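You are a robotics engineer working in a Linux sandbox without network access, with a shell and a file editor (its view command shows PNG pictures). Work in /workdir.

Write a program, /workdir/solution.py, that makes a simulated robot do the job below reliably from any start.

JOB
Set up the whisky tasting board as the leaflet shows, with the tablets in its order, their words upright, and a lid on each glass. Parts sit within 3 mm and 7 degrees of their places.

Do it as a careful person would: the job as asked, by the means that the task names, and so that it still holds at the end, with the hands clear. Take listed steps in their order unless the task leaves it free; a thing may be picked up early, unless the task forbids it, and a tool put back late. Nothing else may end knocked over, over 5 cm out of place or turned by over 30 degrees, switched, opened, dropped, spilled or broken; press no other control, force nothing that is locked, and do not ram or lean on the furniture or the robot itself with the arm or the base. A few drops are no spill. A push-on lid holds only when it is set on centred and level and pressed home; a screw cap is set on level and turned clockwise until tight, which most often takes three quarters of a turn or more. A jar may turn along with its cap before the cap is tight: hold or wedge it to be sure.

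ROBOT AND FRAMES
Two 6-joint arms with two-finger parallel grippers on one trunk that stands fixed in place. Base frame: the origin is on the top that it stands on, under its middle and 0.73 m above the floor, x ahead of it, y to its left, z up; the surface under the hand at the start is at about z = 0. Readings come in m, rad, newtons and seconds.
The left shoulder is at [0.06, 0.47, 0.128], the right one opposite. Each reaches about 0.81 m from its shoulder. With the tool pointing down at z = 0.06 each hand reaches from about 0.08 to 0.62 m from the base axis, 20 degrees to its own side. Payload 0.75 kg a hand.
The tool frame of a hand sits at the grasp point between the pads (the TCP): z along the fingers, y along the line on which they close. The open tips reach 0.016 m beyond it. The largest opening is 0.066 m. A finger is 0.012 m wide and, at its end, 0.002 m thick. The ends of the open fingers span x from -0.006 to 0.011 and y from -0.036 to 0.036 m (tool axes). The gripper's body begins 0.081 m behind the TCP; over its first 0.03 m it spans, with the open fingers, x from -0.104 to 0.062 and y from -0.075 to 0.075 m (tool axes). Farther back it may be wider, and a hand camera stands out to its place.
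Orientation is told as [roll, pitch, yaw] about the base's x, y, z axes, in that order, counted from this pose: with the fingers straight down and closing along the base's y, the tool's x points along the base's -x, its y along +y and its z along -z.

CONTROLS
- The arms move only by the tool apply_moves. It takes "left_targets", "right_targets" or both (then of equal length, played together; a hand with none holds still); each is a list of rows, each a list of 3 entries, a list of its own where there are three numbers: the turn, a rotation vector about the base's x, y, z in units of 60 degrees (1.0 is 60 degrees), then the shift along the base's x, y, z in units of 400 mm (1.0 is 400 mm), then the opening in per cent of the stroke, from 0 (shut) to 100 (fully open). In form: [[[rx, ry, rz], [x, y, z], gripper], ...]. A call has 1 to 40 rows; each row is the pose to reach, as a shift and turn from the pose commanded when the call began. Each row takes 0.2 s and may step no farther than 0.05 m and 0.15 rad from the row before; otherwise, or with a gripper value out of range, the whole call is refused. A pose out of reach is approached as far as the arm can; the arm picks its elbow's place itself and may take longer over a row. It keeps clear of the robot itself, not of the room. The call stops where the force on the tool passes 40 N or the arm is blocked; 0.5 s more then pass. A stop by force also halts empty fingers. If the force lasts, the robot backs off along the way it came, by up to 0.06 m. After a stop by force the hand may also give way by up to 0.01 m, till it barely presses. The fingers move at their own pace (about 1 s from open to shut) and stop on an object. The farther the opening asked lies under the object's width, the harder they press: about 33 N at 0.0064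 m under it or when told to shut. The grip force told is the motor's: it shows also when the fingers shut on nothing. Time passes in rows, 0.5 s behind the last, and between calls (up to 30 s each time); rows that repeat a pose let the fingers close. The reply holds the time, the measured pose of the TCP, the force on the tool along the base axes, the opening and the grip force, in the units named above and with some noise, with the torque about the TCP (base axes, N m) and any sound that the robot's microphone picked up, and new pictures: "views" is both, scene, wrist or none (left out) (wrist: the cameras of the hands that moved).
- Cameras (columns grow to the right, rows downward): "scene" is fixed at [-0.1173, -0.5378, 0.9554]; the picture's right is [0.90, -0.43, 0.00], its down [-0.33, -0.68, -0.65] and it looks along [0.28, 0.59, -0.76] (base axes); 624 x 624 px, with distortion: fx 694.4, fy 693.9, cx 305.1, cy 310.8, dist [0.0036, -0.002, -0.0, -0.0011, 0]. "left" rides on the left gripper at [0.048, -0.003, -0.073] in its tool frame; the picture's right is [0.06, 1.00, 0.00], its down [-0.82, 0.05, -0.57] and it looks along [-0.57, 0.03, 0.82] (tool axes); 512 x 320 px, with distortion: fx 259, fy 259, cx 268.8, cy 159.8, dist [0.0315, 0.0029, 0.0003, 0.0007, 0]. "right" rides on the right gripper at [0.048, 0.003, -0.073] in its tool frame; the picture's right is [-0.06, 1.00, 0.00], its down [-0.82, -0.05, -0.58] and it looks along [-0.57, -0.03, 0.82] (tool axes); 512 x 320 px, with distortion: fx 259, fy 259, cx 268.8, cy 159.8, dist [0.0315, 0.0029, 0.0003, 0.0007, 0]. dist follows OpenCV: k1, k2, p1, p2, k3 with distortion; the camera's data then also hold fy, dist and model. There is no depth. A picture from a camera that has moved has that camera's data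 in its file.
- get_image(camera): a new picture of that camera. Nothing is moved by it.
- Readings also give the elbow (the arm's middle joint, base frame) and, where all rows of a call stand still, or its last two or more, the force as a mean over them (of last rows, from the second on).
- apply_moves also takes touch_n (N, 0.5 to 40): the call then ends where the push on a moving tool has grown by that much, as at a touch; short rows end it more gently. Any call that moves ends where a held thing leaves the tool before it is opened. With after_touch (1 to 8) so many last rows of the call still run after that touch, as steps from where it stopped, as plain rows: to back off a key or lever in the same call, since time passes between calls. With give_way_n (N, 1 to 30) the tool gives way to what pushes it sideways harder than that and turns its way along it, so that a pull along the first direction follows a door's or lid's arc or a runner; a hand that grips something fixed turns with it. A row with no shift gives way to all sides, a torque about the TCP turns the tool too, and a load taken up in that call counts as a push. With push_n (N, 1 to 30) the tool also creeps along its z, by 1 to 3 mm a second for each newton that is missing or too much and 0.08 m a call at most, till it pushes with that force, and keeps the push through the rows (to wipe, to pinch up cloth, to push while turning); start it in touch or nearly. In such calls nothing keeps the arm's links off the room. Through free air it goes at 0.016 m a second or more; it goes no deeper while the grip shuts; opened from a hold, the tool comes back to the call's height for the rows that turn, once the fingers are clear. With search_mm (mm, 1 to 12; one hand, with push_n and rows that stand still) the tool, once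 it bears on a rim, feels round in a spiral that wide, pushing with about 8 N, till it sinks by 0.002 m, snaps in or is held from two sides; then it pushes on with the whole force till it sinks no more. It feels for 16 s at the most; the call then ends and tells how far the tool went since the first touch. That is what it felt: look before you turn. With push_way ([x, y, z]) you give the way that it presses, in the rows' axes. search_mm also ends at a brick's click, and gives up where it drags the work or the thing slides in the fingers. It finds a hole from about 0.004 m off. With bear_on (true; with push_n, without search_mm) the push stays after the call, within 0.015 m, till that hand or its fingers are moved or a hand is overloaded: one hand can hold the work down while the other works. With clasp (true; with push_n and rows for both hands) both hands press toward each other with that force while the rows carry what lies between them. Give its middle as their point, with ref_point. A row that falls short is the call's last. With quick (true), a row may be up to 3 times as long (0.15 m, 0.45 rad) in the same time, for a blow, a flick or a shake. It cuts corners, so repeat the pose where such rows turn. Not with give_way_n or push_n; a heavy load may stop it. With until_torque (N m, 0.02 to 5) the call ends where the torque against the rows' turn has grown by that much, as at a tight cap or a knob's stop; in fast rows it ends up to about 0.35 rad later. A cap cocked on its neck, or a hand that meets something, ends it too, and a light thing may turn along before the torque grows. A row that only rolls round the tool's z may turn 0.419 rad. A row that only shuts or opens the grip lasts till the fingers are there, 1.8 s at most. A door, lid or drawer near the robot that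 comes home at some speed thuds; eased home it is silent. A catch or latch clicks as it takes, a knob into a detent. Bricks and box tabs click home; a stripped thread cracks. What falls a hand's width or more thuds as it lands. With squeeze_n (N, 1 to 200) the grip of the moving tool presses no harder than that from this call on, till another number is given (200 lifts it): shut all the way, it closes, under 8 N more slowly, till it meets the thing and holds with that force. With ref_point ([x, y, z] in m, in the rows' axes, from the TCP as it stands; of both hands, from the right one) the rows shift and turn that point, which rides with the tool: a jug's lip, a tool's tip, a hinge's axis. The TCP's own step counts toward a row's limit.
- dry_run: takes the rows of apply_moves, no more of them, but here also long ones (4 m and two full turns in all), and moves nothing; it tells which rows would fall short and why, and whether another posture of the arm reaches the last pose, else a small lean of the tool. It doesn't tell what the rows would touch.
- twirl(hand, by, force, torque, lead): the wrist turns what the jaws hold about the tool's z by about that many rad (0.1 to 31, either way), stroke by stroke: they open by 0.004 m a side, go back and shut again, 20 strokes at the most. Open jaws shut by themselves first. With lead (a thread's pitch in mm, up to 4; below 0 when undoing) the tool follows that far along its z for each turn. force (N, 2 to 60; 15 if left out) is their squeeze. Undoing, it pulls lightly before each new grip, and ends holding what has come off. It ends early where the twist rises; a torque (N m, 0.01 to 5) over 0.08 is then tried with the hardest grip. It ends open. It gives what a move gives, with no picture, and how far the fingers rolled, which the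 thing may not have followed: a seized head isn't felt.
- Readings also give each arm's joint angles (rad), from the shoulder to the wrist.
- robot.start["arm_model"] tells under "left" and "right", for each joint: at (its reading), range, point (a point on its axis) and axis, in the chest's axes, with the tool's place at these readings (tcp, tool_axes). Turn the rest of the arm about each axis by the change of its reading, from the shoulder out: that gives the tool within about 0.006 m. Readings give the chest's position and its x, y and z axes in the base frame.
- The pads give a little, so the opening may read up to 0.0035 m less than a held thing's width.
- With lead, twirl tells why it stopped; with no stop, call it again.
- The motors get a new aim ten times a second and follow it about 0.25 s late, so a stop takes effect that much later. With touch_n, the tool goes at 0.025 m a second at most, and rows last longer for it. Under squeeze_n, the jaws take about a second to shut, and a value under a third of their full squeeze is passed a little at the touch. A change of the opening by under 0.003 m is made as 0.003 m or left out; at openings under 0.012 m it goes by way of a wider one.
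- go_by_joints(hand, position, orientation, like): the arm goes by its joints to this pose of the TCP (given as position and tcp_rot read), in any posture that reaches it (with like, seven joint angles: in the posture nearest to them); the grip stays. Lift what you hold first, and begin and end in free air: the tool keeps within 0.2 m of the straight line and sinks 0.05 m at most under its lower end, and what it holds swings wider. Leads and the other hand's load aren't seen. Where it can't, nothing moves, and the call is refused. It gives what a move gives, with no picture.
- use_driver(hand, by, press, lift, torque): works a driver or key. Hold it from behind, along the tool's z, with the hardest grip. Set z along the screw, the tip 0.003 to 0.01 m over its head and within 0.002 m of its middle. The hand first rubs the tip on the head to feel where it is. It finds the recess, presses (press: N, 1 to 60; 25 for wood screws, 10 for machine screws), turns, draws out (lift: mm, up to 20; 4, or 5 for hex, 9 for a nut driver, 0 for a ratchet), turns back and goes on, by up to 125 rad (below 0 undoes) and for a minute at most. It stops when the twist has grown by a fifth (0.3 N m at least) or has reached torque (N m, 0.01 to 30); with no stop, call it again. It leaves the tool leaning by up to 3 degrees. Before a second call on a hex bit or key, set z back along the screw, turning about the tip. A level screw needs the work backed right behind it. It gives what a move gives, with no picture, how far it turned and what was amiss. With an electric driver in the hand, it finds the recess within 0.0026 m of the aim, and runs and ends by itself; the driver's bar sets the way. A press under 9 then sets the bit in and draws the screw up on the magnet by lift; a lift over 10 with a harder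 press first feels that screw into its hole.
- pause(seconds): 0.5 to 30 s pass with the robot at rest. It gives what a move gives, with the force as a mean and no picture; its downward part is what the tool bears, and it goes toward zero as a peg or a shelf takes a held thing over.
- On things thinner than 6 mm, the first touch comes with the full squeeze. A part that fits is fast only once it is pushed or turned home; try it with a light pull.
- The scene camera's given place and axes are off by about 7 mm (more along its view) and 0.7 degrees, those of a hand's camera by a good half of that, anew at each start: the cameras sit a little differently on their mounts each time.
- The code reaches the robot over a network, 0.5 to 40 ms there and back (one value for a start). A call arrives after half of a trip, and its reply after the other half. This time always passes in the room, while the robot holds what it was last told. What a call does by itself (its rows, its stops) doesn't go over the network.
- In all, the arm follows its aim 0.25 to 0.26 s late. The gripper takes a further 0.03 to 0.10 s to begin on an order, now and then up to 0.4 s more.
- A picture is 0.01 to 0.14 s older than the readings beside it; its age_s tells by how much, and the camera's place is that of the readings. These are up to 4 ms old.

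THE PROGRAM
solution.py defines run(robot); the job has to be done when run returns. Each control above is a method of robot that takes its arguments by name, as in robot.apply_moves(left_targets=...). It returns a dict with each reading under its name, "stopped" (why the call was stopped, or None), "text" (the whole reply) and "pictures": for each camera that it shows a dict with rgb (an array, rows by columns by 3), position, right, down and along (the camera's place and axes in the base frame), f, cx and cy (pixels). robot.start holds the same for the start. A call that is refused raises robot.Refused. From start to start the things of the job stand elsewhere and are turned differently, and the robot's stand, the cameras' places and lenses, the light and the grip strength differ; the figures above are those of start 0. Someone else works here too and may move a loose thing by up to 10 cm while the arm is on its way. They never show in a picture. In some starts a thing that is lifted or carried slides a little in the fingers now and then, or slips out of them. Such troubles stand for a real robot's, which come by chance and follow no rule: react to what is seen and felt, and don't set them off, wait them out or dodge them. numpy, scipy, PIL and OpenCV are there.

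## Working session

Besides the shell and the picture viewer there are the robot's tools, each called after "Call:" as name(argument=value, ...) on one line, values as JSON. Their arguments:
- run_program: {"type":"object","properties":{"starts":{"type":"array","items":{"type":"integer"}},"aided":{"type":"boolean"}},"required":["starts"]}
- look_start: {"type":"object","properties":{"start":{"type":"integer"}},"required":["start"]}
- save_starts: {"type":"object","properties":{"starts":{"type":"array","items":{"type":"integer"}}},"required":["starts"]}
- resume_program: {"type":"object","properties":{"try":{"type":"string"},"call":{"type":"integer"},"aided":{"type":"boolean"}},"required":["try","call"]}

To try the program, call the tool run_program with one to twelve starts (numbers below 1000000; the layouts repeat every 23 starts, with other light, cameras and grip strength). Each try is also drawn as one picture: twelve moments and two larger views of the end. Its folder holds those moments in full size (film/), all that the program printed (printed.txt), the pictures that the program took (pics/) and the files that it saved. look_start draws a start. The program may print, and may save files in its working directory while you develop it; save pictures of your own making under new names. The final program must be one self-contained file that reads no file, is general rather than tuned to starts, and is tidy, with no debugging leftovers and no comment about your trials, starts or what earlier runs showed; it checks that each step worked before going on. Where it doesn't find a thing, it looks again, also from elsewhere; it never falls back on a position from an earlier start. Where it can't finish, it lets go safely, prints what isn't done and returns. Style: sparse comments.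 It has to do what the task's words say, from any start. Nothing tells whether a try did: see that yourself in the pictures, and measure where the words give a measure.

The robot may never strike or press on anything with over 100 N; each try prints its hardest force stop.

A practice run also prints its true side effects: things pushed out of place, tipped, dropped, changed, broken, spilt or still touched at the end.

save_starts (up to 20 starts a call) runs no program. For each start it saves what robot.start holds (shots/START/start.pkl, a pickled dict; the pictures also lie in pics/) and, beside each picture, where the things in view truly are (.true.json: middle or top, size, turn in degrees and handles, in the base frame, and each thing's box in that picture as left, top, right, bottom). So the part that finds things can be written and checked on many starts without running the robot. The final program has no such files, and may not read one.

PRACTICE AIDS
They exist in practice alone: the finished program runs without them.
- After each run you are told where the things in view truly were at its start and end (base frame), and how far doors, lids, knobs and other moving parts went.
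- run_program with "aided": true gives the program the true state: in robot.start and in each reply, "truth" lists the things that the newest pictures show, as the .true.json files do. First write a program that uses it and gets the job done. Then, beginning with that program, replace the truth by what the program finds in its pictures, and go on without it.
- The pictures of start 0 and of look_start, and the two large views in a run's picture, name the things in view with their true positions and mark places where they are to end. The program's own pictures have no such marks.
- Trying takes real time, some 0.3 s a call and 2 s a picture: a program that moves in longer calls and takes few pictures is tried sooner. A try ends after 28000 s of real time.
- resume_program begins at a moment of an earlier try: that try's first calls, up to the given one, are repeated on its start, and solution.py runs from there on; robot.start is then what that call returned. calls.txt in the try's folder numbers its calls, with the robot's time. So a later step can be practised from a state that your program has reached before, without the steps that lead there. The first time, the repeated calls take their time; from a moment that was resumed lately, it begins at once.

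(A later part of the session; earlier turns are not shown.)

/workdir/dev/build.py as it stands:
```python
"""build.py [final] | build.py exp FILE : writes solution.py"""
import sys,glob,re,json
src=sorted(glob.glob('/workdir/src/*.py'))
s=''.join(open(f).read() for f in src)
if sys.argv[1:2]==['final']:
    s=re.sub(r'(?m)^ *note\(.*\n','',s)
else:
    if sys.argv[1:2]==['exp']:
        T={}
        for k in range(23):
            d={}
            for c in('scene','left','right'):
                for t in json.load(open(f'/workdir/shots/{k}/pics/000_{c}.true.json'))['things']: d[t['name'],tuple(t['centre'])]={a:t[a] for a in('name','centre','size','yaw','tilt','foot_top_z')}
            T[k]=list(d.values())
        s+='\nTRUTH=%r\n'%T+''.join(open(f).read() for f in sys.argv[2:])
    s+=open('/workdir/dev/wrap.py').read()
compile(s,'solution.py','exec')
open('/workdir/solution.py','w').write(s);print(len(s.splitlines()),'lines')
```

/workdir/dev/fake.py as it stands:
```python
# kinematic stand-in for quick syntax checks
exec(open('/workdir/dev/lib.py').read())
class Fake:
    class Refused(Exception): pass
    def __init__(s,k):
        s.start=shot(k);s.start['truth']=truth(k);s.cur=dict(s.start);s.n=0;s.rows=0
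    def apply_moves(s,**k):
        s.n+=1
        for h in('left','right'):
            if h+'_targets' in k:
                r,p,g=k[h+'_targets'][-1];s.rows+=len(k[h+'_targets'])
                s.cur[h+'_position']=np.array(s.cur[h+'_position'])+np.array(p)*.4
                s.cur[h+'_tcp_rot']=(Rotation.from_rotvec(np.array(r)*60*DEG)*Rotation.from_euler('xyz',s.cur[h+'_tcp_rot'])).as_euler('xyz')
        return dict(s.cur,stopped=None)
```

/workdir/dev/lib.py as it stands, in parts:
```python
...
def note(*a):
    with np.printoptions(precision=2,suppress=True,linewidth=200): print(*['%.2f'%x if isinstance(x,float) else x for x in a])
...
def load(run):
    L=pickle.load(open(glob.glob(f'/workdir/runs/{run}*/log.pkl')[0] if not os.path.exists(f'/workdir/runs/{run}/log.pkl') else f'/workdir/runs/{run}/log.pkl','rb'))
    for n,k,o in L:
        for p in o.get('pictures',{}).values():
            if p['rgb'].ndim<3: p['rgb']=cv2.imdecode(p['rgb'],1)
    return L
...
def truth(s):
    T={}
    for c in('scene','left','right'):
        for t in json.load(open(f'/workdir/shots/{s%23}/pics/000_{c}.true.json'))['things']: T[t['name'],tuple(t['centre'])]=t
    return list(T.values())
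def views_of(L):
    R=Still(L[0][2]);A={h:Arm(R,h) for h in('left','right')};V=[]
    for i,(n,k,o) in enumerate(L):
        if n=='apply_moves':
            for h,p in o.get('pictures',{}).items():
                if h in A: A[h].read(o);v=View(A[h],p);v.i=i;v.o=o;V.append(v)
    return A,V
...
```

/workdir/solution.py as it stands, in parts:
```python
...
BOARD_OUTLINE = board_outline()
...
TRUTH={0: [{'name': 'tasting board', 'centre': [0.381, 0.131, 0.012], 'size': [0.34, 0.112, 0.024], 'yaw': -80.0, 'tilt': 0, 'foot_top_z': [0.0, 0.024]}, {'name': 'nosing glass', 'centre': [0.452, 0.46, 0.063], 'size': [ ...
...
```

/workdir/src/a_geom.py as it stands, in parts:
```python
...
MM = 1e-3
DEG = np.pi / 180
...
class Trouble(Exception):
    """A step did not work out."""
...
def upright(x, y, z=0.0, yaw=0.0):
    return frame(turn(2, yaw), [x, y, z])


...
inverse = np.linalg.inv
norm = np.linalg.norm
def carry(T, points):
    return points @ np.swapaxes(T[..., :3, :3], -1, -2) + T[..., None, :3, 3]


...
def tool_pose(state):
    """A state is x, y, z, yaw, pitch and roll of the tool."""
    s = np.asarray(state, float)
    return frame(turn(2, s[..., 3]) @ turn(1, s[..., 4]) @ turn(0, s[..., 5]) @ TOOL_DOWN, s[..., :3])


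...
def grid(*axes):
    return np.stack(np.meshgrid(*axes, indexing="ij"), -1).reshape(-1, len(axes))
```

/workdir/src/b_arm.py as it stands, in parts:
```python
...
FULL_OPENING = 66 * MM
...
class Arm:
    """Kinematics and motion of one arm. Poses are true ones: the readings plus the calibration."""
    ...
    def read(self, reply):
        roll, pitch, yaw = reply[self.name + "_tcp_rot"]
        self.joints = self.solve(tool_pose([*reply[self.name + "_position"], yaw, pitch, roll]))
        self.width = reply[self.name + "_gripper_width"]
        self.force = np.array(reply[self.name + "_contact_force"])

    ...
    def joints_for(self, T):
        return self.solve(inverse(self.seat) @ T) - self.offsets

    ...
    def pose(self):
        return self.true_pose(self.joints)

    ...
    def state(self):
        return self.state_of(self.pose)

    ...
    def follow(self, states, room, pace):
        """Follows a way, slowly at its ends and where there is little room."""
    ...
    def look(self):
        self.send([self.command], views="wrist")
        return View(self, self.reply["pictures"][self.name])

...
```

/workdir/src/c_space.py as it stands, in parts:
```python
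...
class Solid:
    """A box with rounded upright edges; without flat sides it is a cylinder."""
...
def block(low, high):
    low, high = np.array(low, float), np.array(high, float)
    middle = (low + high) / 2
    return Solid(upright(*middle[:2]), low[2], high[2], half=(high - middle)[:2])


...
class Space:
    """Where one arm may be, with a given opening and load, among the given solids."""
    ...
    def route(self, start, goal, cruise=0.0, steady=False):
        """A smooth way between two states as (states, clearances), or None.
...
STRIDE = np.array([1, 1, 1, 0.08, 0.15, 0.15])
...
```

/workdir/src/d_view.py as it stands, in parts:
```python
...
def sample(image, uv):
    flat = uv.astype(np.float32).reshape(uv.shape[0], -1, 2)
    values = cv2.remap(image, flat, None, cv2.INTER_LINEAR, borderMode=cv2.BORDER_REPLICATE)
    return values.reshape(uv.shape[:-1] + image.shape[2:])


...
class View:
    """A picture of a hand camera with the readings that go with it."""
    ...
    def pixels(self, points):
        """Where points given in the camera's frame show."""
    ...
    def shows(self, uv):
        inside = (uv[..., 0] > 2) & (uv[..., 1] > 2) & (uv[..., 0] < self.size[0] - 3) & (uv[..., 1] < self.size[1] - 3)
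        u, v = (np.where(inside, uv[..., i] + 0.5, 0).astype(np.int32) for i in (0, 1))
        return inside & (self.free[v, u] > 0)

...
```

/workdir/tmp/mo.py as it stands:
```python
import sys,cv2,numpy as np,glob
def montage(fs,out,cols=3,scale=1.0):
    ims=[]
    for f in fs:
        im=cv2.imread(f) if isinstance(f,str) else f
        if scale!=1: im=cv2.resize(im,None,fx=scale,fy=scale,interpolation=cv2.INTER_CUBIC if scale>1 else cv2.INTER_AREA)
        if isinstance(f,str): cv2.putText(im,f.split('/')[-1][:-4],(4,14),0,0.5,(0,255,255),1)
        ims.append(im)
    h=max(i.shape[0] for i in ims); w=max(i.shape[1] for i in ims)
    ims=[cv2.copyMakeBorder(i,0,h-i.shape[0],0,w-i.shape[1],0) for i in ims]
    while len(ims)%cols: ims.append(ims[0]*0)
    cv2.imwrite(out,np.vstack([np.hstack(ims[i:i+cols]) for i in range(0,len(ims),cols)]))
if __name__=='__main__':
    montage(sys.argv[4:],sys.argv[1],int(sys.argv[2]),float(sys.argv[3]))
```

View /workdir/tmp/a.png

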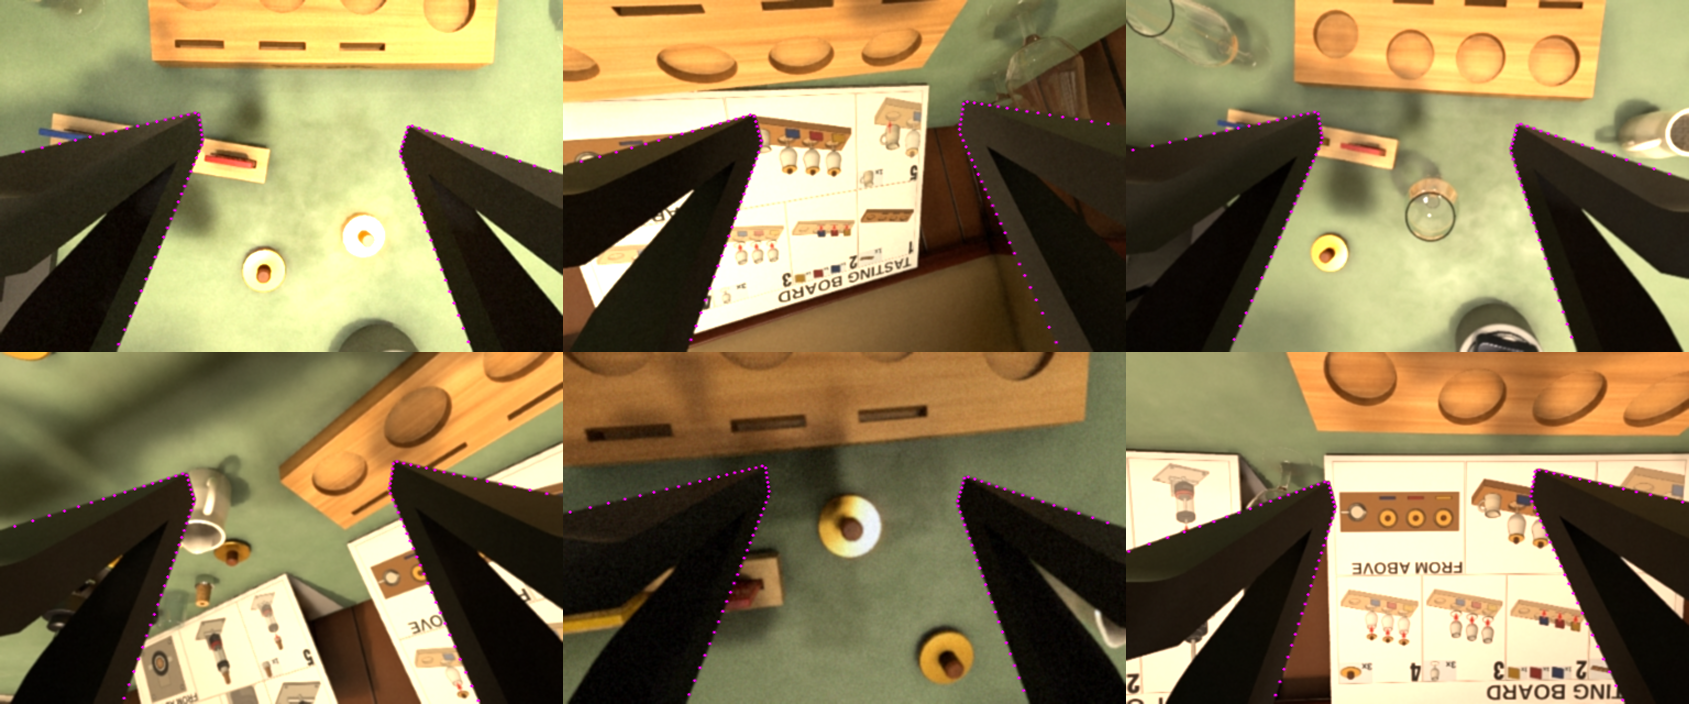

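```bash
cd /workdir && cat > src/h_motion.py <<'EOF'


# ---------------------------------------------------------------- moving and looking round

CRUISE = 0.19


class Hands:
    """Moves both arms through the known scene."""

    def __init__(self, robot):
        self.arms = [Arm(robot, name) for name in ("left", "right")]
        self.lens = {arm: View(arm, robot.start["pictures"][arm.name]) for arm in self.arms}
        self.scene = Scene()
        self.rng = np.random.default_rng(0)

    def other(self, arm):
        return self.arms[arm is self.arms[0]]

    def space(self, arm, opening=None, load=None, without=()):
        solids = self.scene.solids(without) + self.other(arm).base
        return Space(arm, solids, arm.opening if opening is None else opening, load)

    def park(self, arm):
        side = np.sign(arm.shoulder[1])
        spot = np.array([arm.shoulder[0] + 0.27, arm.shoulder[1] - side * 0.04, 0.29, 0, 0, 0])
        if norm(arm.state[:3] - spot[:3]) > 0.05:
            self.go(arm, spot)

    def go(self, arm, state, load=None, without=()):
        other = self.other(arm)
        if abs(other.state[1]) < 0.3 and abs(state[1] - arm.shoulder[1]) > 0.1:
            self.park(other)
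        for _ in range(3):
            space = self.space(arm, load=load, without=without)
            space.solids += other.solids()
            way = space.route(arm.state, state, CRUISE if load is None else 0, steady=load is not None)
            if way is None:
                raise Trouble("no free way for the %s arm" % arm.name)
            if not arm.follow(*way, 35 * MM if load is None else 22 * MM):
                return
            if load is not None:
                break
        raise Trouble("the %s arm was stopped on its way" % arm.name)

    def vantages(self, arm, targets, heights):
        """Free states round the targets, and how well the camera sees each target from them."""
        count = 3000
        low, high = targets.min(0) - 0.15, targets.max(0) + 0.15
        states = self.rng.uniform([*low[:2], heights[0], -2.6, -45 * DEG, 0], [*high[:2], heights[1], 2.6, 30 * DEG, 0], (count, 6))
        out = states[:, :2] - arm.shoulder[:2]
        states[:, 3] += np.arctan2(out[:, 1], out[:, 0])
        states = states[self.space(arm, FULL_OPENING).room(states) > 22 * MM]
        cameras = tool_pose(states) @ arm.mount
        seen = carry(inverse(cameras), targets)
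        steep = (cameras[:, 2, 3:] - targets[:, 2]) / norm(seen, axis=-1)
        shown = self.lens[arm].shows(self.lens[arm].pixels(seen)) & (seen[..., 2] > 0.05)
        return states, shown * np.clip((steep - 0.55) / 0.3, 0, 1)

    def tour(self, arm, states):
        views, states = [], list(states)
        arm.opening = FULL_OPENING
        while states:
            nearest = np.argmin([norm((s - arm.state) * STRIDE) for s in states])
            try:
                self.go(arm, states.pop(nearest))
                views.append(arm.look())
            except Trouble as trouble:
                note("tour", trouble)
                continue
        return views

    def look_over(self, arm, targets, count, heights=(0.2, 0.33)):
        """Takes views that between them show all targets from above."""
        states, quality = self.vantages(arm, targets, heights)
        need, chosen = np.ones(len(targets)), []
        for _ in range(min(count, len(states))):
            gain = quality @ need
            for i in chosen:
                gain *= np.clip(norm((states - states[i]) * STRIDE, axis=1) / 0.1, 0, 1)
            chosen.append(gain.argmax())
            need *= 1 - 0.7 * quality[chosen[-1]]
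        return self.tour(arm, states[chosen])

    def look_at_board(self, arm, board, count):
        """Takes views of the board from postures that differ as much as they can."""
        targets = carry(board, BOARD_OUTLINE.creases[::4, :3])
        states, quality = self.vantages(arm, targets, (0.17, 0.32))
        states = states[np.argsort(-np.minimum(3 * quality, 1).mean(1))[:50]]
        joints = arm.joints_for(tool_pose(states)) * [2, 2, 2, 1, 1.5, 0.5]
        chosen = [0]
        while len(chosen) < min(count, len(states)):
            chosen.append(np.min([norm(joints - joints[i], axis=1) for i in chosen], 0).argmax())
        return self.tour(arm, states[chosen])

    def look_round(self):
        views = []
        for arm, span, count in zip(self.arms[::-1], ((-0.27, 0.1), (0.0, 0.6)), (7, 12)):
            targets = grid(np.arange(0.02, 0.6, 0.03), np.arange(*span, 0.03), [0, 0.125])
            views += self.look_over(arm, targets, count)
        return views
EOF
cat > src/g_scene.py <<'EOF'


# ---------------------------------------------------------------- the scene

TRUNK = [Solid(np.eye(4), 0, 0.9, 0.035), Solid(np.eye(4), 0, 0.07, 0.052)]


class Scene:
    def __init__(self):
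        self.walls = [0.64, 0.6]
        self.fixed = [block((-1, -1.5, 0), (1.5, 1.5, 0.14)), block((0.51, -1.5, 0), (1.5, 1.5, 0.27))]
        self.things = []

    def solids(self, without=()):
        room = [block((-1, -1.5, -1), (1.5, 1.5, 0)), block((self.walls[0], -1.5, 0), (1.5, 1.5, 2)),
                block((-1, self.walls[1], 0), (1.5, 1.5, 2))]
        return room + TRUNK + self.fixed + [s for thing in self.things if thing not in without for s in thing.solids()]
EOF
cat > exp/survey.py <<'EOF'
def run(robot):
    H=Hands(robot);V=H.look_round();note('round',len(V))
    tr=TRUTH[[k for k in TRUTH if any(t['centre']==u['centre'] and t['name']=='tasting board' for t in TRUTH[k] for u in robot.start['truth'])][0]];B=[t for t in tr if t['name']=='tasting board'][0]
    for a in H.arms: H.look_at_board(a,upright(*B['centre'][:2],0,B['yaw']*DEG),7)
EOF
cat > tmp/t.py <<'EOF'
exec(open('dev/fake.py').read());exec(open('exp/survey.py').read());TRUTH={k:truth(k) for k in range(23)}
_t=Hands.tour
def tour(s,a,st): print(np.array(st)/[MM,MM,MM,DEG,DEG,DEG]) if k==0 else 0;return _t(s,a,st)
Hands.tour=tour
for k in range(23):
    t=time.time();r=Fake(k);run(r);print(k,time.time()-t,r.n,r.rows)
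EOF
python3 tmp/t.py
```

```text
[[ 217.86 -128.29  326.56  -38.81   17.62    0.  ]
 [ 251.7  -200.67  300.79  125.99   18.05    0.  ]
 [ 278.31 -127.05  313.67   43.53   -7.51    0.  ]
 [ 166.02  -79.43  316.92  127.77    5.25    0.  ]
 [ 422.8  -196.21  246.34   80.98   10.85    0.  ]
 [ 400.51 -256.33  287.75  149.51   15.09    0.  ]
 [  86.45  -64.11  277.27  -13.15   22.99    0.  ]]
[[ 331.36  447.57  329.46 -150.58   19.8     0.  ]
 [ 147.82  214.26  310.08  -18.36   15.13    0.  ]
 [ 518.15  412.    314.52 -106.73   21.92    0.  ]
 [ 291.26  175.48  318.08 -119.85   13.28    0.  ]
 [ 186.44  393.16  296.34   96.14   17.      0.  ]
 [ 462.14  187.93  297.52 -166.49   25.89    0.  ]
 [  85.16   85.94  314.47   19.04   18.09    0.  ]
 [ 416.13  438.73  283.22  -75.77   25.76    0.  ]
 [ 437.01   43.75  259.37 -195.96   29.89    0.  ]
 [ 208.15  444.37  284.55 -144.48    1.32    0.  ]
 [ 392.74  364.48  322.56   94.45   24.54    0.  ]
 [  71.6   153.41  295.6  -173.42   18.65    0.  ]]
round 19
[[ 416.24  121.23  306.97   96.99   26.76    0.  ]
 [ 298.38  410.63  289.72  -79.73   11.08    0.  ]
 [ 413.06  162.35  295.65 -130.65   24.62    0.  ]
 [ 220.3   178.98  295.08   26.16  -16.06    0.  ]
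 [ 381.98  166.26  296.39 -192.11   16.87    0.  ]
 [ 253.4    35.24  253.58   18.54  -21.39    0.  ]
 [ 331.89  202.04  190.49  -39.59   18.92    0.  ]]
[[ 211.67   25.38  279.57   33.    -21.97    0.  ]
 [ 301.5  -146.17  279.54   50.8   -29.08    0.  ]
 [ 290.54 -132.69  298.53  135.02  -20.84    0.  ]
 [ 350.75  -49.89  209.11  131.33    7.07    0.  ]
 [ 256.15  -79.89  318.3   195.48   29.12    0.  ]
 [ 306.55  -31.86  281.18   53.99  -26.47    0.  ]
 [ 355.35 -152.93  319.72   66.19  -28.42    0.  ]]
0 0.5234577655792236 68 598
round 19
1 0.5537617206573486 69 639
round 19
2 0.5937807559967041 68 636
round 19
3 0.5443806648254395 68 618
round 19
4 0.5832209587097168 68 652
round 19
5 0.5676066875457764 68 582
round 19
6 0.6031975746154785 69 612
round 19
7 0.5460233688354492 69 616
round 19
8 0.5275275707244873 67 565
round 19
9 0.5107326507568359 68 600
round 19
10 0.5633420944213867 67 608
round 19
11 0.5883338451385498 68 654
round 19
12 0.6535770893096924 69 695
round 19
13 0.5255711078643799 68 604
round 19
14 0.5809929370880127 68 636
round 19
15 0.5231349468231201 67 572
round 19
16 0.5552773475646973 68 593
round 19
17 0.5852899551391602 68 644
round 19
18 0.6169707775115967 69 654
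round 19
19 0.5387074947357178 69 602
round 19
20 0.5928776264190674 69 629
round 19
21 0.5802469253540039 68 611
round 19
22 0.5357894897460938 67 577
```

```bash
cd /workdir && sed -i 's/room(states) > 22 \* MM/room(states) > 30 * MM/' src/h_motion.py && python3 dev/build.py exp exp/survey.py && rm -f tmp/Vf.pkl && df -h /workdir | tail -1
```

```text
937 lines
/dev/vda        252G  1.9G   80G   3% /
```

Call:
run_program(starts=[25,26,28,31,32,36,37,38,40,44], aided=true)

```text
start 25: the program ran to its end; ended at 165 s after 69 calls; force stops 0; side effects: none; picture: runs/010_start25/film.png
truly, at the start (base frame, m): tasting board middle [0.394, 0.156, 0.012], turned 81.0 degrees; nosing glass middle [0.338, 0.487, 0.063], turned -76.0 degrees; nosing lid middle [0.258, 0.497, 0.013], turned 104.0 degrees; yellow tablet middle [0.263, 0.27, 0.027], turned -90.0 degrees; nosing glass middle [0.452, 0.462, 0.063], turned -20.0 degrees; nosing lid middle [0.183, 0.209, 0.013], turned 29.0 degrees; red tablet middle [0.263, 0.2, 0.027], turned -90.0 degrees; nosing glass middle [0.352, -0.113, 0.063], turned 111.0 degrees; nosing lid middle [0.148, -0.077, 0.013], turned -18.0 degrees; blue tablet middle [0.263, 0.34, 0.027], turned -90.0 degrees; little jug middle [0.221, 0.066, 0.034], turned -163.0 degrees; scrap tray middle [0.328, -0.235, 0.011], turned -90.0 degrees; tasting board leaflet middle [0.605, 0.16, 0.133], turned -89.0 degrees; corked nut middle [0.458, -0.26, 0.021], turned 90.0 degrees; sight glass middle [0.458, -0.33, 0.026], turned 90.0 degrees
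truly, at the end (base frame, m): tasting board middle [0.394, 0.156, 0.012], turned 81.0 degrees; nosing glass middle [0.338, 0.487, 0.063], turned -76.0 degrees; nosing lid middle [0.258, 0.497, 0.013], turned 104.0 degrees; yellow tablet middle [0.263, 0.27, 0.027], turned -90.0 degrees; nosing glass middle [0.452, 0.462, 0.063], turned -20.0 degrees; nosing lid middle [0.183, 0.209, 0.013], turned 29.0 degrees; red tablet middle [0.263, 0.2, 0.027], turned -90.0 degrees; nosing glass middle [0.352, -0.113, 0.063], turned 111.0 degrees; nosing lid middle [0.148, -0.077, 0.013], turned -18.0 degrees; blue tablet middle [0.263, 0.34, 0.027], turned -90.0 degrees; little jug middle [0.221, 0.066, 0.034], turned -163.0 degrees; scrap tray middle [0.328, -0.235, 0.011], turned -90.0 degrees; corked nut middle [0.458, -0.26, 0.021], turned 90.0 degrees; sight glass middle [0.458, -0.33, 0.026], turned 90.0 degrees; tasting board leaflet middle [0.605, 0.16, 0.133], turned -89.0 degrees; optic top middle [0.458, -0.41, 0.01], turned 90.0 degrees

start 26: the program ran to its end; ended at 156 s after 68 calls; force stops 0; side effects: none; picture: runs/010_start26/film.png
truly, at the start (base frame, m): tasting board middle [0.37, 0.177, 0.012], turned -89.0 degrees; nosing glass middle [0.096, 0.194, 0.063], turned 102.0 degrees; nosing lid middle [0.245, 0.089, 0.013], turned 88.0 degrees; yellow tablet middle [0.213, 0.27, 0.027], turned -90.0 degrees; nosing glass middle [0.486, 0.428, 0.063], turned -5.0 degrees; nosing lid middle [0.06, 0.097, 0.013], turned 44.0 degrees; red tablet middle [0.213, 0.2, 0.027], turned -90.0 degrees; nosing glass middle [0.223, -0.007, 0.063], turned 84.0 degrees; nosing lid middle [0.116, -0.074, 0.013], turned 170.0 degrees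; blue tablet middle [0.213, 0.34, 0.027], turned -90.0 degrees; little jug middle [0.143, 0.105, 0.034], turned 80.0 degrees; perished seal middle [0.408, -0.49, 0.004], turned 90.0 degrees; optic top middle [0.408, -0.41, 0.01], turned 90.0 degrees; sight glass middle [0.408, -0.33, 0.026], turned 90.0 degrees; new seal middle [0.278, -0.49, 0.004], turned 90.0 degrees; optic leaflet middle [0.577, -0.37, 0.133], turned -90.0 degrees
truly, at the end (base frame, m): tasting board middle [0.37, 0.177, 0.012], turned -89.0 degrees; nosing glass middle [0.096, 0.194, 0.063], turned 102.0 degrees; nosing lid middle [0.245, 0.089, 0.013], turned 88.0 degrees; yellow tablet middle [0.213, 0.27, 0.027], turned -90.0 degrees; nosing glass middle [0.486, 0.428, 0.063], turned -5.0 degrees; nosing lid middle [0.06, 0.097, 0.013], turned 44.0 degrees; red tablet middle [0.213, 0.2, 0.027], turned -90.0 degrees; nosing glass middle [0.223, -0.007, 0.063], turned 84.0 degrees; nosing lid middle [0.116, -0.074, 0.013], turned 170.0 degrees; blue tablet middle [0.213, 0.34, 0.027], turned -90.0 degrees; little jug middle [0.143, 0.105, 0.034], turned 80.0 degrees; scrap tray middle [0.278, -0.235, 0.011], turned -90.0 degrees; corked nut middle [0.408, -0.26, 0.021], turned 90.0 degrees; sight glass middle [0.408, -0.33, 0.026], turned 90.0 degrees; tasting board leaflet middle [0.574, 0.14, 0.133], turned -90.0 degrees

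start 28: the program ran to its end; ended at 157 s after 68 calls; force stops 0; side effects: none; picture: runs/010_start28/film.png
truly, at the start (base frame, m): tasting board middle [0.446, 0.225, 0.012], turned -95.0 degrees; nosing glass middle [0.116, 0.338, 0.063], turned -98.0 degrees; nosing lid middle [0.298, 0.019, 0.013], turned 59.0 degrees; yellow tablet middle [0.263, 0.32, 0.027], turned -90.0 degrees; nosing glass middle [0.297, 0.133, 0.063], turned -51.0 degrees; nosing lid middle [0.349, -0.068, 0.013], turned 73.0 degrees; red tablet middle [0.263, 0.25, 0.027], turned -90.0 degrees; nosing glass middle [0.43, -0.119, 0.063], turned 73.0 degrees; nosing lid middle [0.465, -0.008, 0.013], turned -150.0 degrees; blue tablet middle [0.263, 0.39, 0.027], turned -90.0 degrees; little jug middle [0.106, 0.108, 0.034], turned -158.0 degrees; perished seal middle [0.458, -0.44, 0.004], turned 90.0 degrees; new seal middle [0.328, -0.44, 0.004], turned 90.0 degrees; optic top middle [0.458, -0.36, 0.01], turned 90.0 degrees; sight glass middle [0.458, -0.28, 0.026], turned 90.0 degrees; optic leaflet middle [0.627, -0.32, 0.133], turned -90.0 degrees
truly, at the end (base frame, m): tasting board middle [0.446, 0.225, 0.012], turned -95.0 degrees; nosing glass middle [0.116, 0.338, 0.063], turned -98.0 degrees; nosing lid middle [0.298, 0.019, 0.013], turned 59.0 degrees; yellow tablet middle [0.263, 0.32, 0.027], turned -90.0 degrees; nosing glass middle [0.297, 0.133, 0.063], turned -51.0 degrees; nosing lid middle [0.349, -0.068, 0.013], turned 73.0 degrees; red tablet middle [0.263, 0.25, 0.027], turned -90.0 degrees; nosing glass middle [0.43, -0.119, 0.063], turned 73.0 degrees; nosing lid middle [0.465, -0.008, 0.013], turned -150.0 degrees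; blue tablet middle [0.263, 0.39, 0.027], turned -90.0 degrees; little jug middle [0.106, 0.108, 0.034], turned -158.0 degrees; scrap tray middle [0.328, -0.185, 0.011], turned -90.0 degrees; corked nut middle [0.458, -0.21, 0.021], turned 90.0 degrees; sight glass middle [0.458, -0.28, 0.026], turned 90.0 degrees; tasting board leaflet middle [0.627, 0.21, 0.133], turned -90.0 degrees; optic top middle [0.458, -0.36, 0.01], turned 90.0 degrees

start 31: the program ran to its end; ended at 150 s after 67 calls; force stops 0; side effects: none; picture: runs/010_start31/film.png
truly, at the start (base frame, m): tasting board middle [0.402, 0.234, 0.012], turned -91.0 degrees; nosing glass middle [0.389, 0.53, 0.063], turned 76.0 degrees; nosing lid middle [0.124, 0.221, 0.013], turned 126.0 degrees; yellow tablet middle [0.263, 0.32, 0.027], turned -90.0 degrees; nosing glass middle [0.306, 0.484, 0.063], turned 173.0 degrees; nosing lid middle [0.421, -0.152, 0.013], turned 0.0 degrees; red tablet middle [0.263, 0.25, 0.027], turned -90.0 degrees; nosing glass middle [0.516, -0.03, 0.063], turned 104.0 degrees; nosing lid middle [0.328, -0.013, 0.013], turned 112.0 degrees; blue tablet middle [0.263, 0.39, 0.027], turned -90.0 degrees; little jug middle [0.273, 0.084, 0.034], turned -148.0 degrees; perished seal middle [0.458, -0.44, 0.004], turned 90.0 degrees; optic top middle [0.458, -0.36, 0.01], turned 90.0 degrees; sight glass middle [0.458, -0.28, 0.026], turned 90.0 degrees; optic leaflet middle [0.627, -0.32, 0.133], turned -90.0 degrees; corked nut middle [0.458, -0.21, 0.021], turned 90.0 degrees
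truly, at the end (base frame, m): tasting board middle [0.402, 0.234, 0.012], turned -91.0 degrees; nosing glass middle [0.389, 0.53, 0.063], turned 76.0 degrees; nosing lid middle [0.124, 0.221, 0.013], turned 126.0 degrees; yellow tablet middle [0.263, 0.32, 0.027], turned -90.0 degrees; nosing glass middle [0.306, 0.484, 0.063], turned 173.0 degrees; nosing lid middle [0.421, -0.152, 0.013], turned 0.0 degrees; red tablet middle [0.263, 0.25, 0.027], turned -90.0 degrees; nosing glass middle [0.516, -0.03, 0.063], turned 104.0 degrees; nosing lid middle [0.328, -0.013, 0.013], turned 112.0 degrees; blue tablet middle [0.263, 0.39, 0.027], turned -90.0 degrees; little jug middle [0.273, 0.084, 0.034], turned -148.0 degrees; scrap tray middle [0.328, -0.185, 0.011], turned -90.0 degrees; corked nut middle [0.458, -0.21, 0.021], turned 90.0 degrees; sight glass middle [0.458, -0.28, 0.026], turned 90.0 degrees; tasting board leaflet middle [0.586, 0.249, 0.133], turned -91.0 degrees

start 32: the program ran to its end; ended at 158 s after 68 calls; force stops 0; side effects: none; picture: runs/010_start32/film.png
truly, at the start (base frame, m): tasting board middle [0.359, 0.205, 0.012], turned -89.0 degrees; nosing glass middle [0.331, 0.457, 0.028], turned -113.0 degrees; nosing lid middle [0.199, 0.217, 0.013], turned 76.0 degrees; yellow tablet middle [0.263, 0.32, 0.027], turned -90.0 degrees; nosing glass middle [0.385, 0.49, 0.063], turned 128.0 degrees; nosing lid middle [0.127, 0.26, 0.013], turned 84.0 degrees; red tablet middle [0.263, 0.25, 0.027], turned -90.0 degrees; nosing glass middle [0.49, -0.064, 0.063], turned -4.0 degrees; nosing lid middle [0.477, 0.141, 0.013], turned 163.0 degrees; blue tablet middle [0.263, 0.39, 0.027], turned -90.0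 degrees; little jug middle [0.31, -0.069, 0.034], turned -20.0 degrees; scrap tray middle [0.328, -0.185, 0.011], turned -90.0 degrees; corked nut middle [0.458, -0.21, 0.021], turned 90.0 degrees; sight glass middle [0.458, -0.28, 0.026], turned 90.0 degrees; tasting board leaflet middle [0.627, 0.21, 0.133], turned -90.0 degrees
truly, at the end (base frame, m): tasting board middle [0.359, 0.205, 0.012], turned -89.0 degrees; nosing glass middle [0.331, 0.457, 0.028], turned -113.0 degrees; nosing lid middle [0.199, 0.217, 0.013], turned 76.0 degrees; yellow tablet middle [0.263, 0.32, 0.027], turned -90.0 degrees; nosing glass middle [0.385, 0.49, 0.063], turned 128.0 degrees; nosing lid middle [0.127, 0.26, 0.013], turned 84.0 degrees; red tablet middle [0.263, 0.25, 0.027], turned -90.0 degrees; nosing glass middle [0.49, -0.064, 0.063], turned -4.0 degrees; nosing lid middle [0.477, 0.141, 0.013], turned 163.0 degrees; blue tablet middle [0.263, 0.39, 0.027], turned -90.0 degrees; little jug middle [0.31, -0.069, 0.034], turned -20.0 degrees; scrap tray middle [0.328, -0.185, 0.011], turned -90.0 degrees; corked nut middle [0.458, -0.21, 0.021], turned 90.0 degrees; sight glass middle [0.458, -0.28, 0.026], turned 90.0 degrees; tasting board leaflet middle [0.627, 0.21, 0.133], turned -90.0 degrees; optic leaflet middle [0.627, -0.32, 0.133], turned -90.0 degrees

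start 36: the program ran to its end; ended at 152 s after 68 calls; force stops 0; side effects: none; picture: runs/010_start36/film.png
truly, at the start (base frame, m): tasting board middle [0.374, 0.202, 0.012], turned -87.0 degrees; nosing glass middle [0.565, 0.449, 0.063], turned -18.0 degrees; nosing lid middle [0.269, -0.069, 0.013], turned -109.0 degrees; yellow tablet middle [0.213, 0.27, 0.027], turned -90.0 degrees; nosing glass middle [0.439, 0.517, 0.063], turned -164.0 degrees; nosing lid middle [0.085, 0.226, 0.013], turned 170.0 degrees; red tablet middle [0.213, 0.2, 0.027], turned -90.0 degrees; nosing glass middle [0.382, -0.115, 0.063], turned -171.0 degrees; nosing lid middle [0.177, -0.068, 0.013], turned -92.0 degrees; blue tablet middle [0.213, 0.34, 0.027], turned -90.0 degrees; little jug middle [0.141, 0.076, 0.034], turned -25.0 degrees; perished seal middle [0.408, -0.49, 0.004], turned 90.0 degrees; optic top middle [0.408, -0.41, 0.01], turned 90.0 degrees; sight glass middle [0.408, -0.33, 0.026], turned 90.0 degrees; new seal middle [0.278, -0.49, 0.004], turned 90.0 degrees; optic leaflet middle [0.577, -0.37, 0.133], turned -90.0 degrees
truly, at the end (base frame, m): tasting board middle [0.374, 0.202, 0.012], turned -87.0 degrees; nosing glass middle [0.565, 0.449, 0.063], turned -18.0 degrees; nosing lid middle [0.269, -0.069, 0.013], turned -109.0 degrees; yellow tablet middle [0.213, 0.27, 0.027], turned -90.0 degrees; nosing glass middle [0.439, 0.517, 0.063], turned -164.0 degrees; nosing lid middle [0.085, 0.226, 0.013], turned 170.0 degrees; red tablet middle [0.213, 0.2, 0.027], turned -90.0 degrees; nosing glass middle [0.382, -0.115, 0.063], turned -171.0 degrees; nosing lid middle [0.177, -0.068, 0.013], turned -92.0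 degrees; blue tablet middle [0.213, 0.34, 0.027], turned -90.0 degrees; little jug middle [0.141, 0.076, 0.034], turned -25.0 degrees; scrap tray middle [0.278, -0.235, 0.011], turned -90.0 degrees; corked nut middle [0.408, -0.26, 0.021], turned 90.0 degrees; tasting board leaflet middle [0.561, 0.177, 0.133], turned -93.0 degrees; sight glass middle [0.408, -0.33, 0.026], turned 90.0 degrees; optic leaflet middle [0.577, -0.37, 0.133], turned -90.0 degrees

start 37: the program ran to its end; ended at 162 s after 69 calls; force stops 0; side effects: none; picture: runs/010_start37/film.png
truly, at the start (base frame, m): tasting board middle [0.286, 0.153, 0.012], turned 76.0 degrees; nosing glass middle [0.321, 0.457, 0.063], turned 126.0 degrees; nosing lid middle [0.353, -0.068, 0.013], turned 4.0 degrees; yellow tablet middle [0.163, 0.27, 0.027], turned -90.0 degrees; nosing glass middle [0.055, 0.284, 0.063], turned 61.0 degrees; nosing lid middle [0.127, -0.146, 0.013], turned -51.0 degrees; red tablet middle [0.163, 0.2, 0.027], turned -90.0 degrees; nosing glass middle [0.434, -0.108, 0.063], turned -162.0 degrees; nosing lid middle [0.061, 0.116, 0.013], turned 148.0 degrees; blue tablet middle [0.163, 0.34, 0.027], turned -90.0 degrees; little jug middle [0.242, -0.089, 0.034], turned 130.0 degrees; optic leaflet middle [0.527, -0.37, 0.133], turned -90.0 degrees; perished seal middle [0.358, -0.49, 0.004], turned 90.0 degrees; optic top middle [0.358, -0.41, 0.01], turned 90.0 degrees; sight glass middle [0.358, -0.33, 0.026], turned 90.0 degrees; corked nut middle [0.358, -0.26, 0.021], turned 90.0 degrees
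truly, at the end (base frame, m): tasting board middle [0.286, 0.153, 0.012], turned 76.0 degrees; nosing glass middle [0.321, 0.457, 0.063], turned 126.0 degrees; nosing lid middle [0.353, -0.068, 0.013], turned 4.0 degrees; yellow tablet middle [0.163, 0.27, 0.027], turned -90.0 degrees; nosing glass middle [0.055, 0.284, 0.063], turned 61.0 degrees; nosing lid middle [0.127, -0.146, 0.013], turned -51.0 degrees; red tablet middle [0.163, 0.2, 0.027], turned -90.0 degrees; nosing glass middle [0.434, -0.108, 0.063], turned -162.0 degrees; nosing lid middle [0.061, 0.116, 0.013], turned 148.0 degrees; blue tablet middle [0.163, 0.34, 0.027], turned -90.0 degrees; little jug middle [0.242, -0.089, 0.034], turned 130.0 degrees; tasting board leaflet middle [0.502, 0.167, 0.133], turned -88.0 degrees; scrap tray middle [0.228, -0.235, 0.011], turned -90.0 degrees; corked nut middle [0.358, -0.26, 0.021], turned 90.0 degrees; sight glass middle [0.358, -0.33, 0.026], turned 90.0 degrees

start 38: the program ran to its end; ended at 155 s after 68 calls; force stops 0; side effects: none; picture: runs/010_start38/film.png
truly, at the start (base frame, m): tasting board middle [0.364, 0.255, 0.012], turned -89.0 degrees; nosing glass middle [0.131, 0.338, 0.063], turned 22.0 degrees; nosing lid middle [0.073, 0.113, 0.013], turned 104.0 degrees; yellow tablet middle [0.213, 0.32, 0.027], turned -90.0 degrees; nosing glass middle [0.331, 0.487, 0.063], turned -136.0 degrees; nosing lid middle [0.2, 0.149, 0.013], turned -166.0 degrees; red tablet middle [0.213, 0.25, 0.027], turned -90.0 degrees; nosing glass middle [0.38, 0.006, 0.063], turned -69.0 degrees; nosing lid middle [0.179, 0.068, 0.013], turned -5.0 degrees; blue tablet middle [0.213, 0.39, 0.027], turned -90.0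 degrees; little jug middle [0.239, -0.068, 0.034], turned 51.0 degrees; perished seal middle [0.408, -0.44, 0.004], turned 90.0 degrees; optic top middle [0.408, -0.36, 0.01], turned 90.0 degrees; new seal middle [0.278, -0.44, 0.004], turned 90.0 degrees; optic leaflet middle [0.577, -0.32, 0.133], turned -90.0 degrees; sight glass middle [0.408, -0.28, 0.026], turned 90.0 degrees
truly, at the end (base frame, m): tasting board middle [0.364, 0.255, 0.012], turned -89.0 degrees; nosing glass middle [0.131, 0.338, 0.063], turned 22.0 degrees; nosing lid middle [0.073, 0.113, 0.013], turned 104.0 degrees; yellow tablet middle [0.213, 0.32, 0.027], turned -90.0 degrees; nosing glass middle [0.331, 0.487, 0.063], turned -136.0 degrees; nosing lid middle [0.2, 0.149, 0.013], turned -166.0 degrees; red tablet middle [0.213, 0.25, 0.027], turned -90.0 degrees; nosing glass middle [0.38, 0.006, 0.063], turned -69.0 degrees; nosing lid middle [0.179, 0.068, 0.013], turned -5.0 degrees; blue tablet middle [0.213, 0.39, 0.027], turned -90.0 degrees; little jug middle [0.239, -0.068, 0.034], turned 51.0 degrees; scrap tray middle [0.278, -0.185, 0.011], turned -90.0 degrees; corked nut middle [0.408, -0.21, 0.021], turned 90.0 degrees; tasting board leaflet middle [0.558, 0.24, 0.133], turned -85.0 degrees; sight glass middle [0.408, -0.28, 0.026], turned 90.0 degrees; optic leaflet middle [0.577, -0.32, 0.133], turned -90.0 degrees

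start 40: the program ran to its end; ended at 158 s after 68 calls; force stops 0; side effects: none; picture: runs/010_start40/film.png
truly, at the start (base frame, m): tasting board middle [0.369, 0.168, 0.012], turned -77.0 degrees; nosing glass middle [0.453, 0.451, 0.063], turned 151.0 degrees; nosing lid middle [0.097, 0.163, 0.013], turned 153.0 degrees; yellow tablet middle [0.213, 0.27, 0.027], turned -90.0 degrees; nosing glass middle [0.276, 0.443, 0.063], turned -74.0 degrees; nosing lid middle [0.141, -0.108, 0.013], turned -108.0 degrees; red tablet middle [0.213, 0.2, 0.027], turned -90.0 degrees; nosing glass middle [0.333, -0.089, 0.063], turned -56.0 degrees; nosing lid middle [0.118, 0.028, 0.013], turned -151.0 degrees; blue tablet middle [0.213, 0.34, 0.027], turned -90.0 degrees; little jug middle [0.404, -0.177, 0.034], turned -13.0 degrees; perished seal middle [0.408, -0.49, 0.004], turned 90.0 degrees; optic top middle [0.408, -0.41, 0.01], turned 90.0 degrees; sight glass middle [0.408, -0.33, 0.026], turned 90.0 degrees; new seal middle [0.278, -0.49, 0.004], turned 90.0 degrees; optic leaflet middle [0.577, -0.37, 0.133], turned -90.0 degrees
truly, at the end (base frame, m): tasting board middle [0.369, 0.168, 0.012], turned -77.0 degrees; nosing glass middle [0.453, 0.451, 0.063], turned 151.0 degrees; nosing lid middle [0.097, 0.163, 0.013], turned 153.0 degrees; yellow tablet middle [0.213, 0.27, 0.027], turned -90.0 degrees; nosing glass middle [0.276, 0.443, 0.063], turned -74.0 degrees; nosing lid middle [0.141, -0.108, 0.013], turned -108.0 degrees; red tablet middle [0.213, 0.2, 0.027], turned -90.0 degrees; nosing glass middle [0.333, -0.089, 0.063], turned -56.0 degrees; nosing lid middle [0.118, 0.028, 0.013], turned -151.0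 degrees; blue tablet middle [0.213, 0.34, 0.027], turned -90.0 degrees; little jug middle [0.404, -0.177, 0.034], turned -13.0 degrees; scrap tray middle [0.278, -0.235, 0.011], turned -90.0 degrees; corked nut middle [0.408, -0.26, 0.021], turned 90.0 degrees; tasting board leaflet middle [0.577, 0.16, 0.133], turned -90.0 degrees; sight glass middle [0.408, -0.33, 0.026], turned 90.0 degrees

start 44: the program ran to its end; ended at 156 s after 69 calls; force stops 0; side effects: none; picture: runs/010_start44/film.png
truly, at the start (base frame, m): tasting board middle [0.41, 0.203, 0.012], turned -96.0 degrees; nosing glass middle [0.211, 0.364, 0.063], turned -160.0 degrees; nosing lid middle [0.279, 0.122, 0.013], turned -96.0 degrees; yellow tablet middle [0.263, 0.32, 0.027], turned -90.0 degrees; nosing glass middle [0.42, 0.496, 0.063], turned -95.0 degrees; nosing lid middle [0.194, 0.055, 0.013], turned -120.0 degrees; red tablet middle [0.263, 0.25, 0.027], turned -90.0 degrees; nosing glass middle [0.099, 0.094, 0.063], turned -116.0 degrees; nosing lid middle [0.341, -0.024, 0.013], turned 81.0 degrees; blue tablet middle [0.263, 0.39, 0.027], turned -90.0 degrees; little jug middle [0.45, -0.131, 0.034], turned -126.0 degrees; perished seal middle [0.458, -0.44, 0.004], turned 90.0 degrees; new seal middle [0.328, -0.44, 0.004], turned 90.0 degrees; optic top middle [0.458, -0.36, 0.01], turned 90.0 degrees; sight glass middle [0.458, -0.28, 0.026], turned 90.0 degrees; optic leaflet middle [0.627, -0.32, 0.133], turned -90.0 degrees
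truly, at the end (base frame, m): tasting board middle [0.41, 0.203, 0.012], turned -96.0 degrees; nosing glass middle [0.211, 0.364, 0.063], turned -160.0 degrees; nosing lid middle [0.279, 0.122, 0.013], turned -96.0 degrees; yellow tablet middle [0.263, 0.32, 0.027], turned -90.0 degrees; nosing glass middle [0.42, 0.496, 0.063], turned -95.0 degrees; nosing lid middle [0.194, 0.055, 0.013], turned -120.0 degrees; red tablet middle [0.263, 0.25, 0.027], turned -90.0 degrees; nosing glass middle [0.099, 0.094, 0.063], turned -116.0 degrees; nosing lid middle [0.341, -0.024, 0.013], turned 81.0 degrees; blue tablet middle [0.263, 0.39, 0.027], turned -90.0 degrees; little jug middle [0.45, -0.131, 0.034], turned -126.0 degrees; scrap tray middle [0.328, -0.185, 0.011], turned -90.0 degrees; corked nut middle [0.458, -0.21, 0.021], turned 90.0 degrees; sight glass middle [0.458, -0.28, 0.026], turned 90.0 degrees; tasting board leaflet middle [0.605, 0.205, 0.133], turned -87.0 degrees; optic top middle [0.458, -0.36, 0.01], turned 90.0 degrees
```

```bash
cd /workdir
ls src runs | tr '\n' ' '; cat runs/010_start*/notes.txt | sort | uniq -c
cat > tmp/s1.py <<'EOF'
exec(open('dev/lib.py').read())
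def ortho(views,z,step=2.5*MM):
    xs,ys=np.arange(.75,-.05,-step),np.arange(.72,-.35,-step);P=grid(xs,ys,[z]).reshape(len(xs),len(ys),3).astype(np.float32);C=[]
    for v in views:
        S=carry(inverse(v.pose).astype(np.float32),P);uv=v.pixels(S);ok=v.shows(uv)&(S[...,2]>.05)&((v.pose[2,3]-z)/norm(S,axis=-1)>.55)
        C.append(np.where(ok[...,None],sample(v.image,uv),np.nan))
    return np.nan_to_num(np.nanmedian(C,0))
import warnings;warnings.simplefilter('ignore');ims=[]
for k in(25,26,28,31,32,36,37,38,40,44):
    A,V=views_of(load(f'010_start{k}'));ims.append(ortho(V[:19],.024)[...,::-1].astype(np.uint8))
montage(ims,'tmp/a.png',4,1.1)
EOF
python3 tmp/s1.py
```

```text
runs: 003_start0 004_start0 004_start1 004_start2 004_start4 005_start0 005_start1 006_start0 007_start0 008_start1 009_start0 009_start11 009_start18 010_start25 010_start26 010_start28 010_start31 010_start32 010_start36 010_start37 010_start38 010_start40 010_start44  src: a_geom.py b_arm.py c_space.py d_view.py e_shapes.py f_calib.py g_scene.py h_motion.py       9 39 round 19
      1 40 round 19
```

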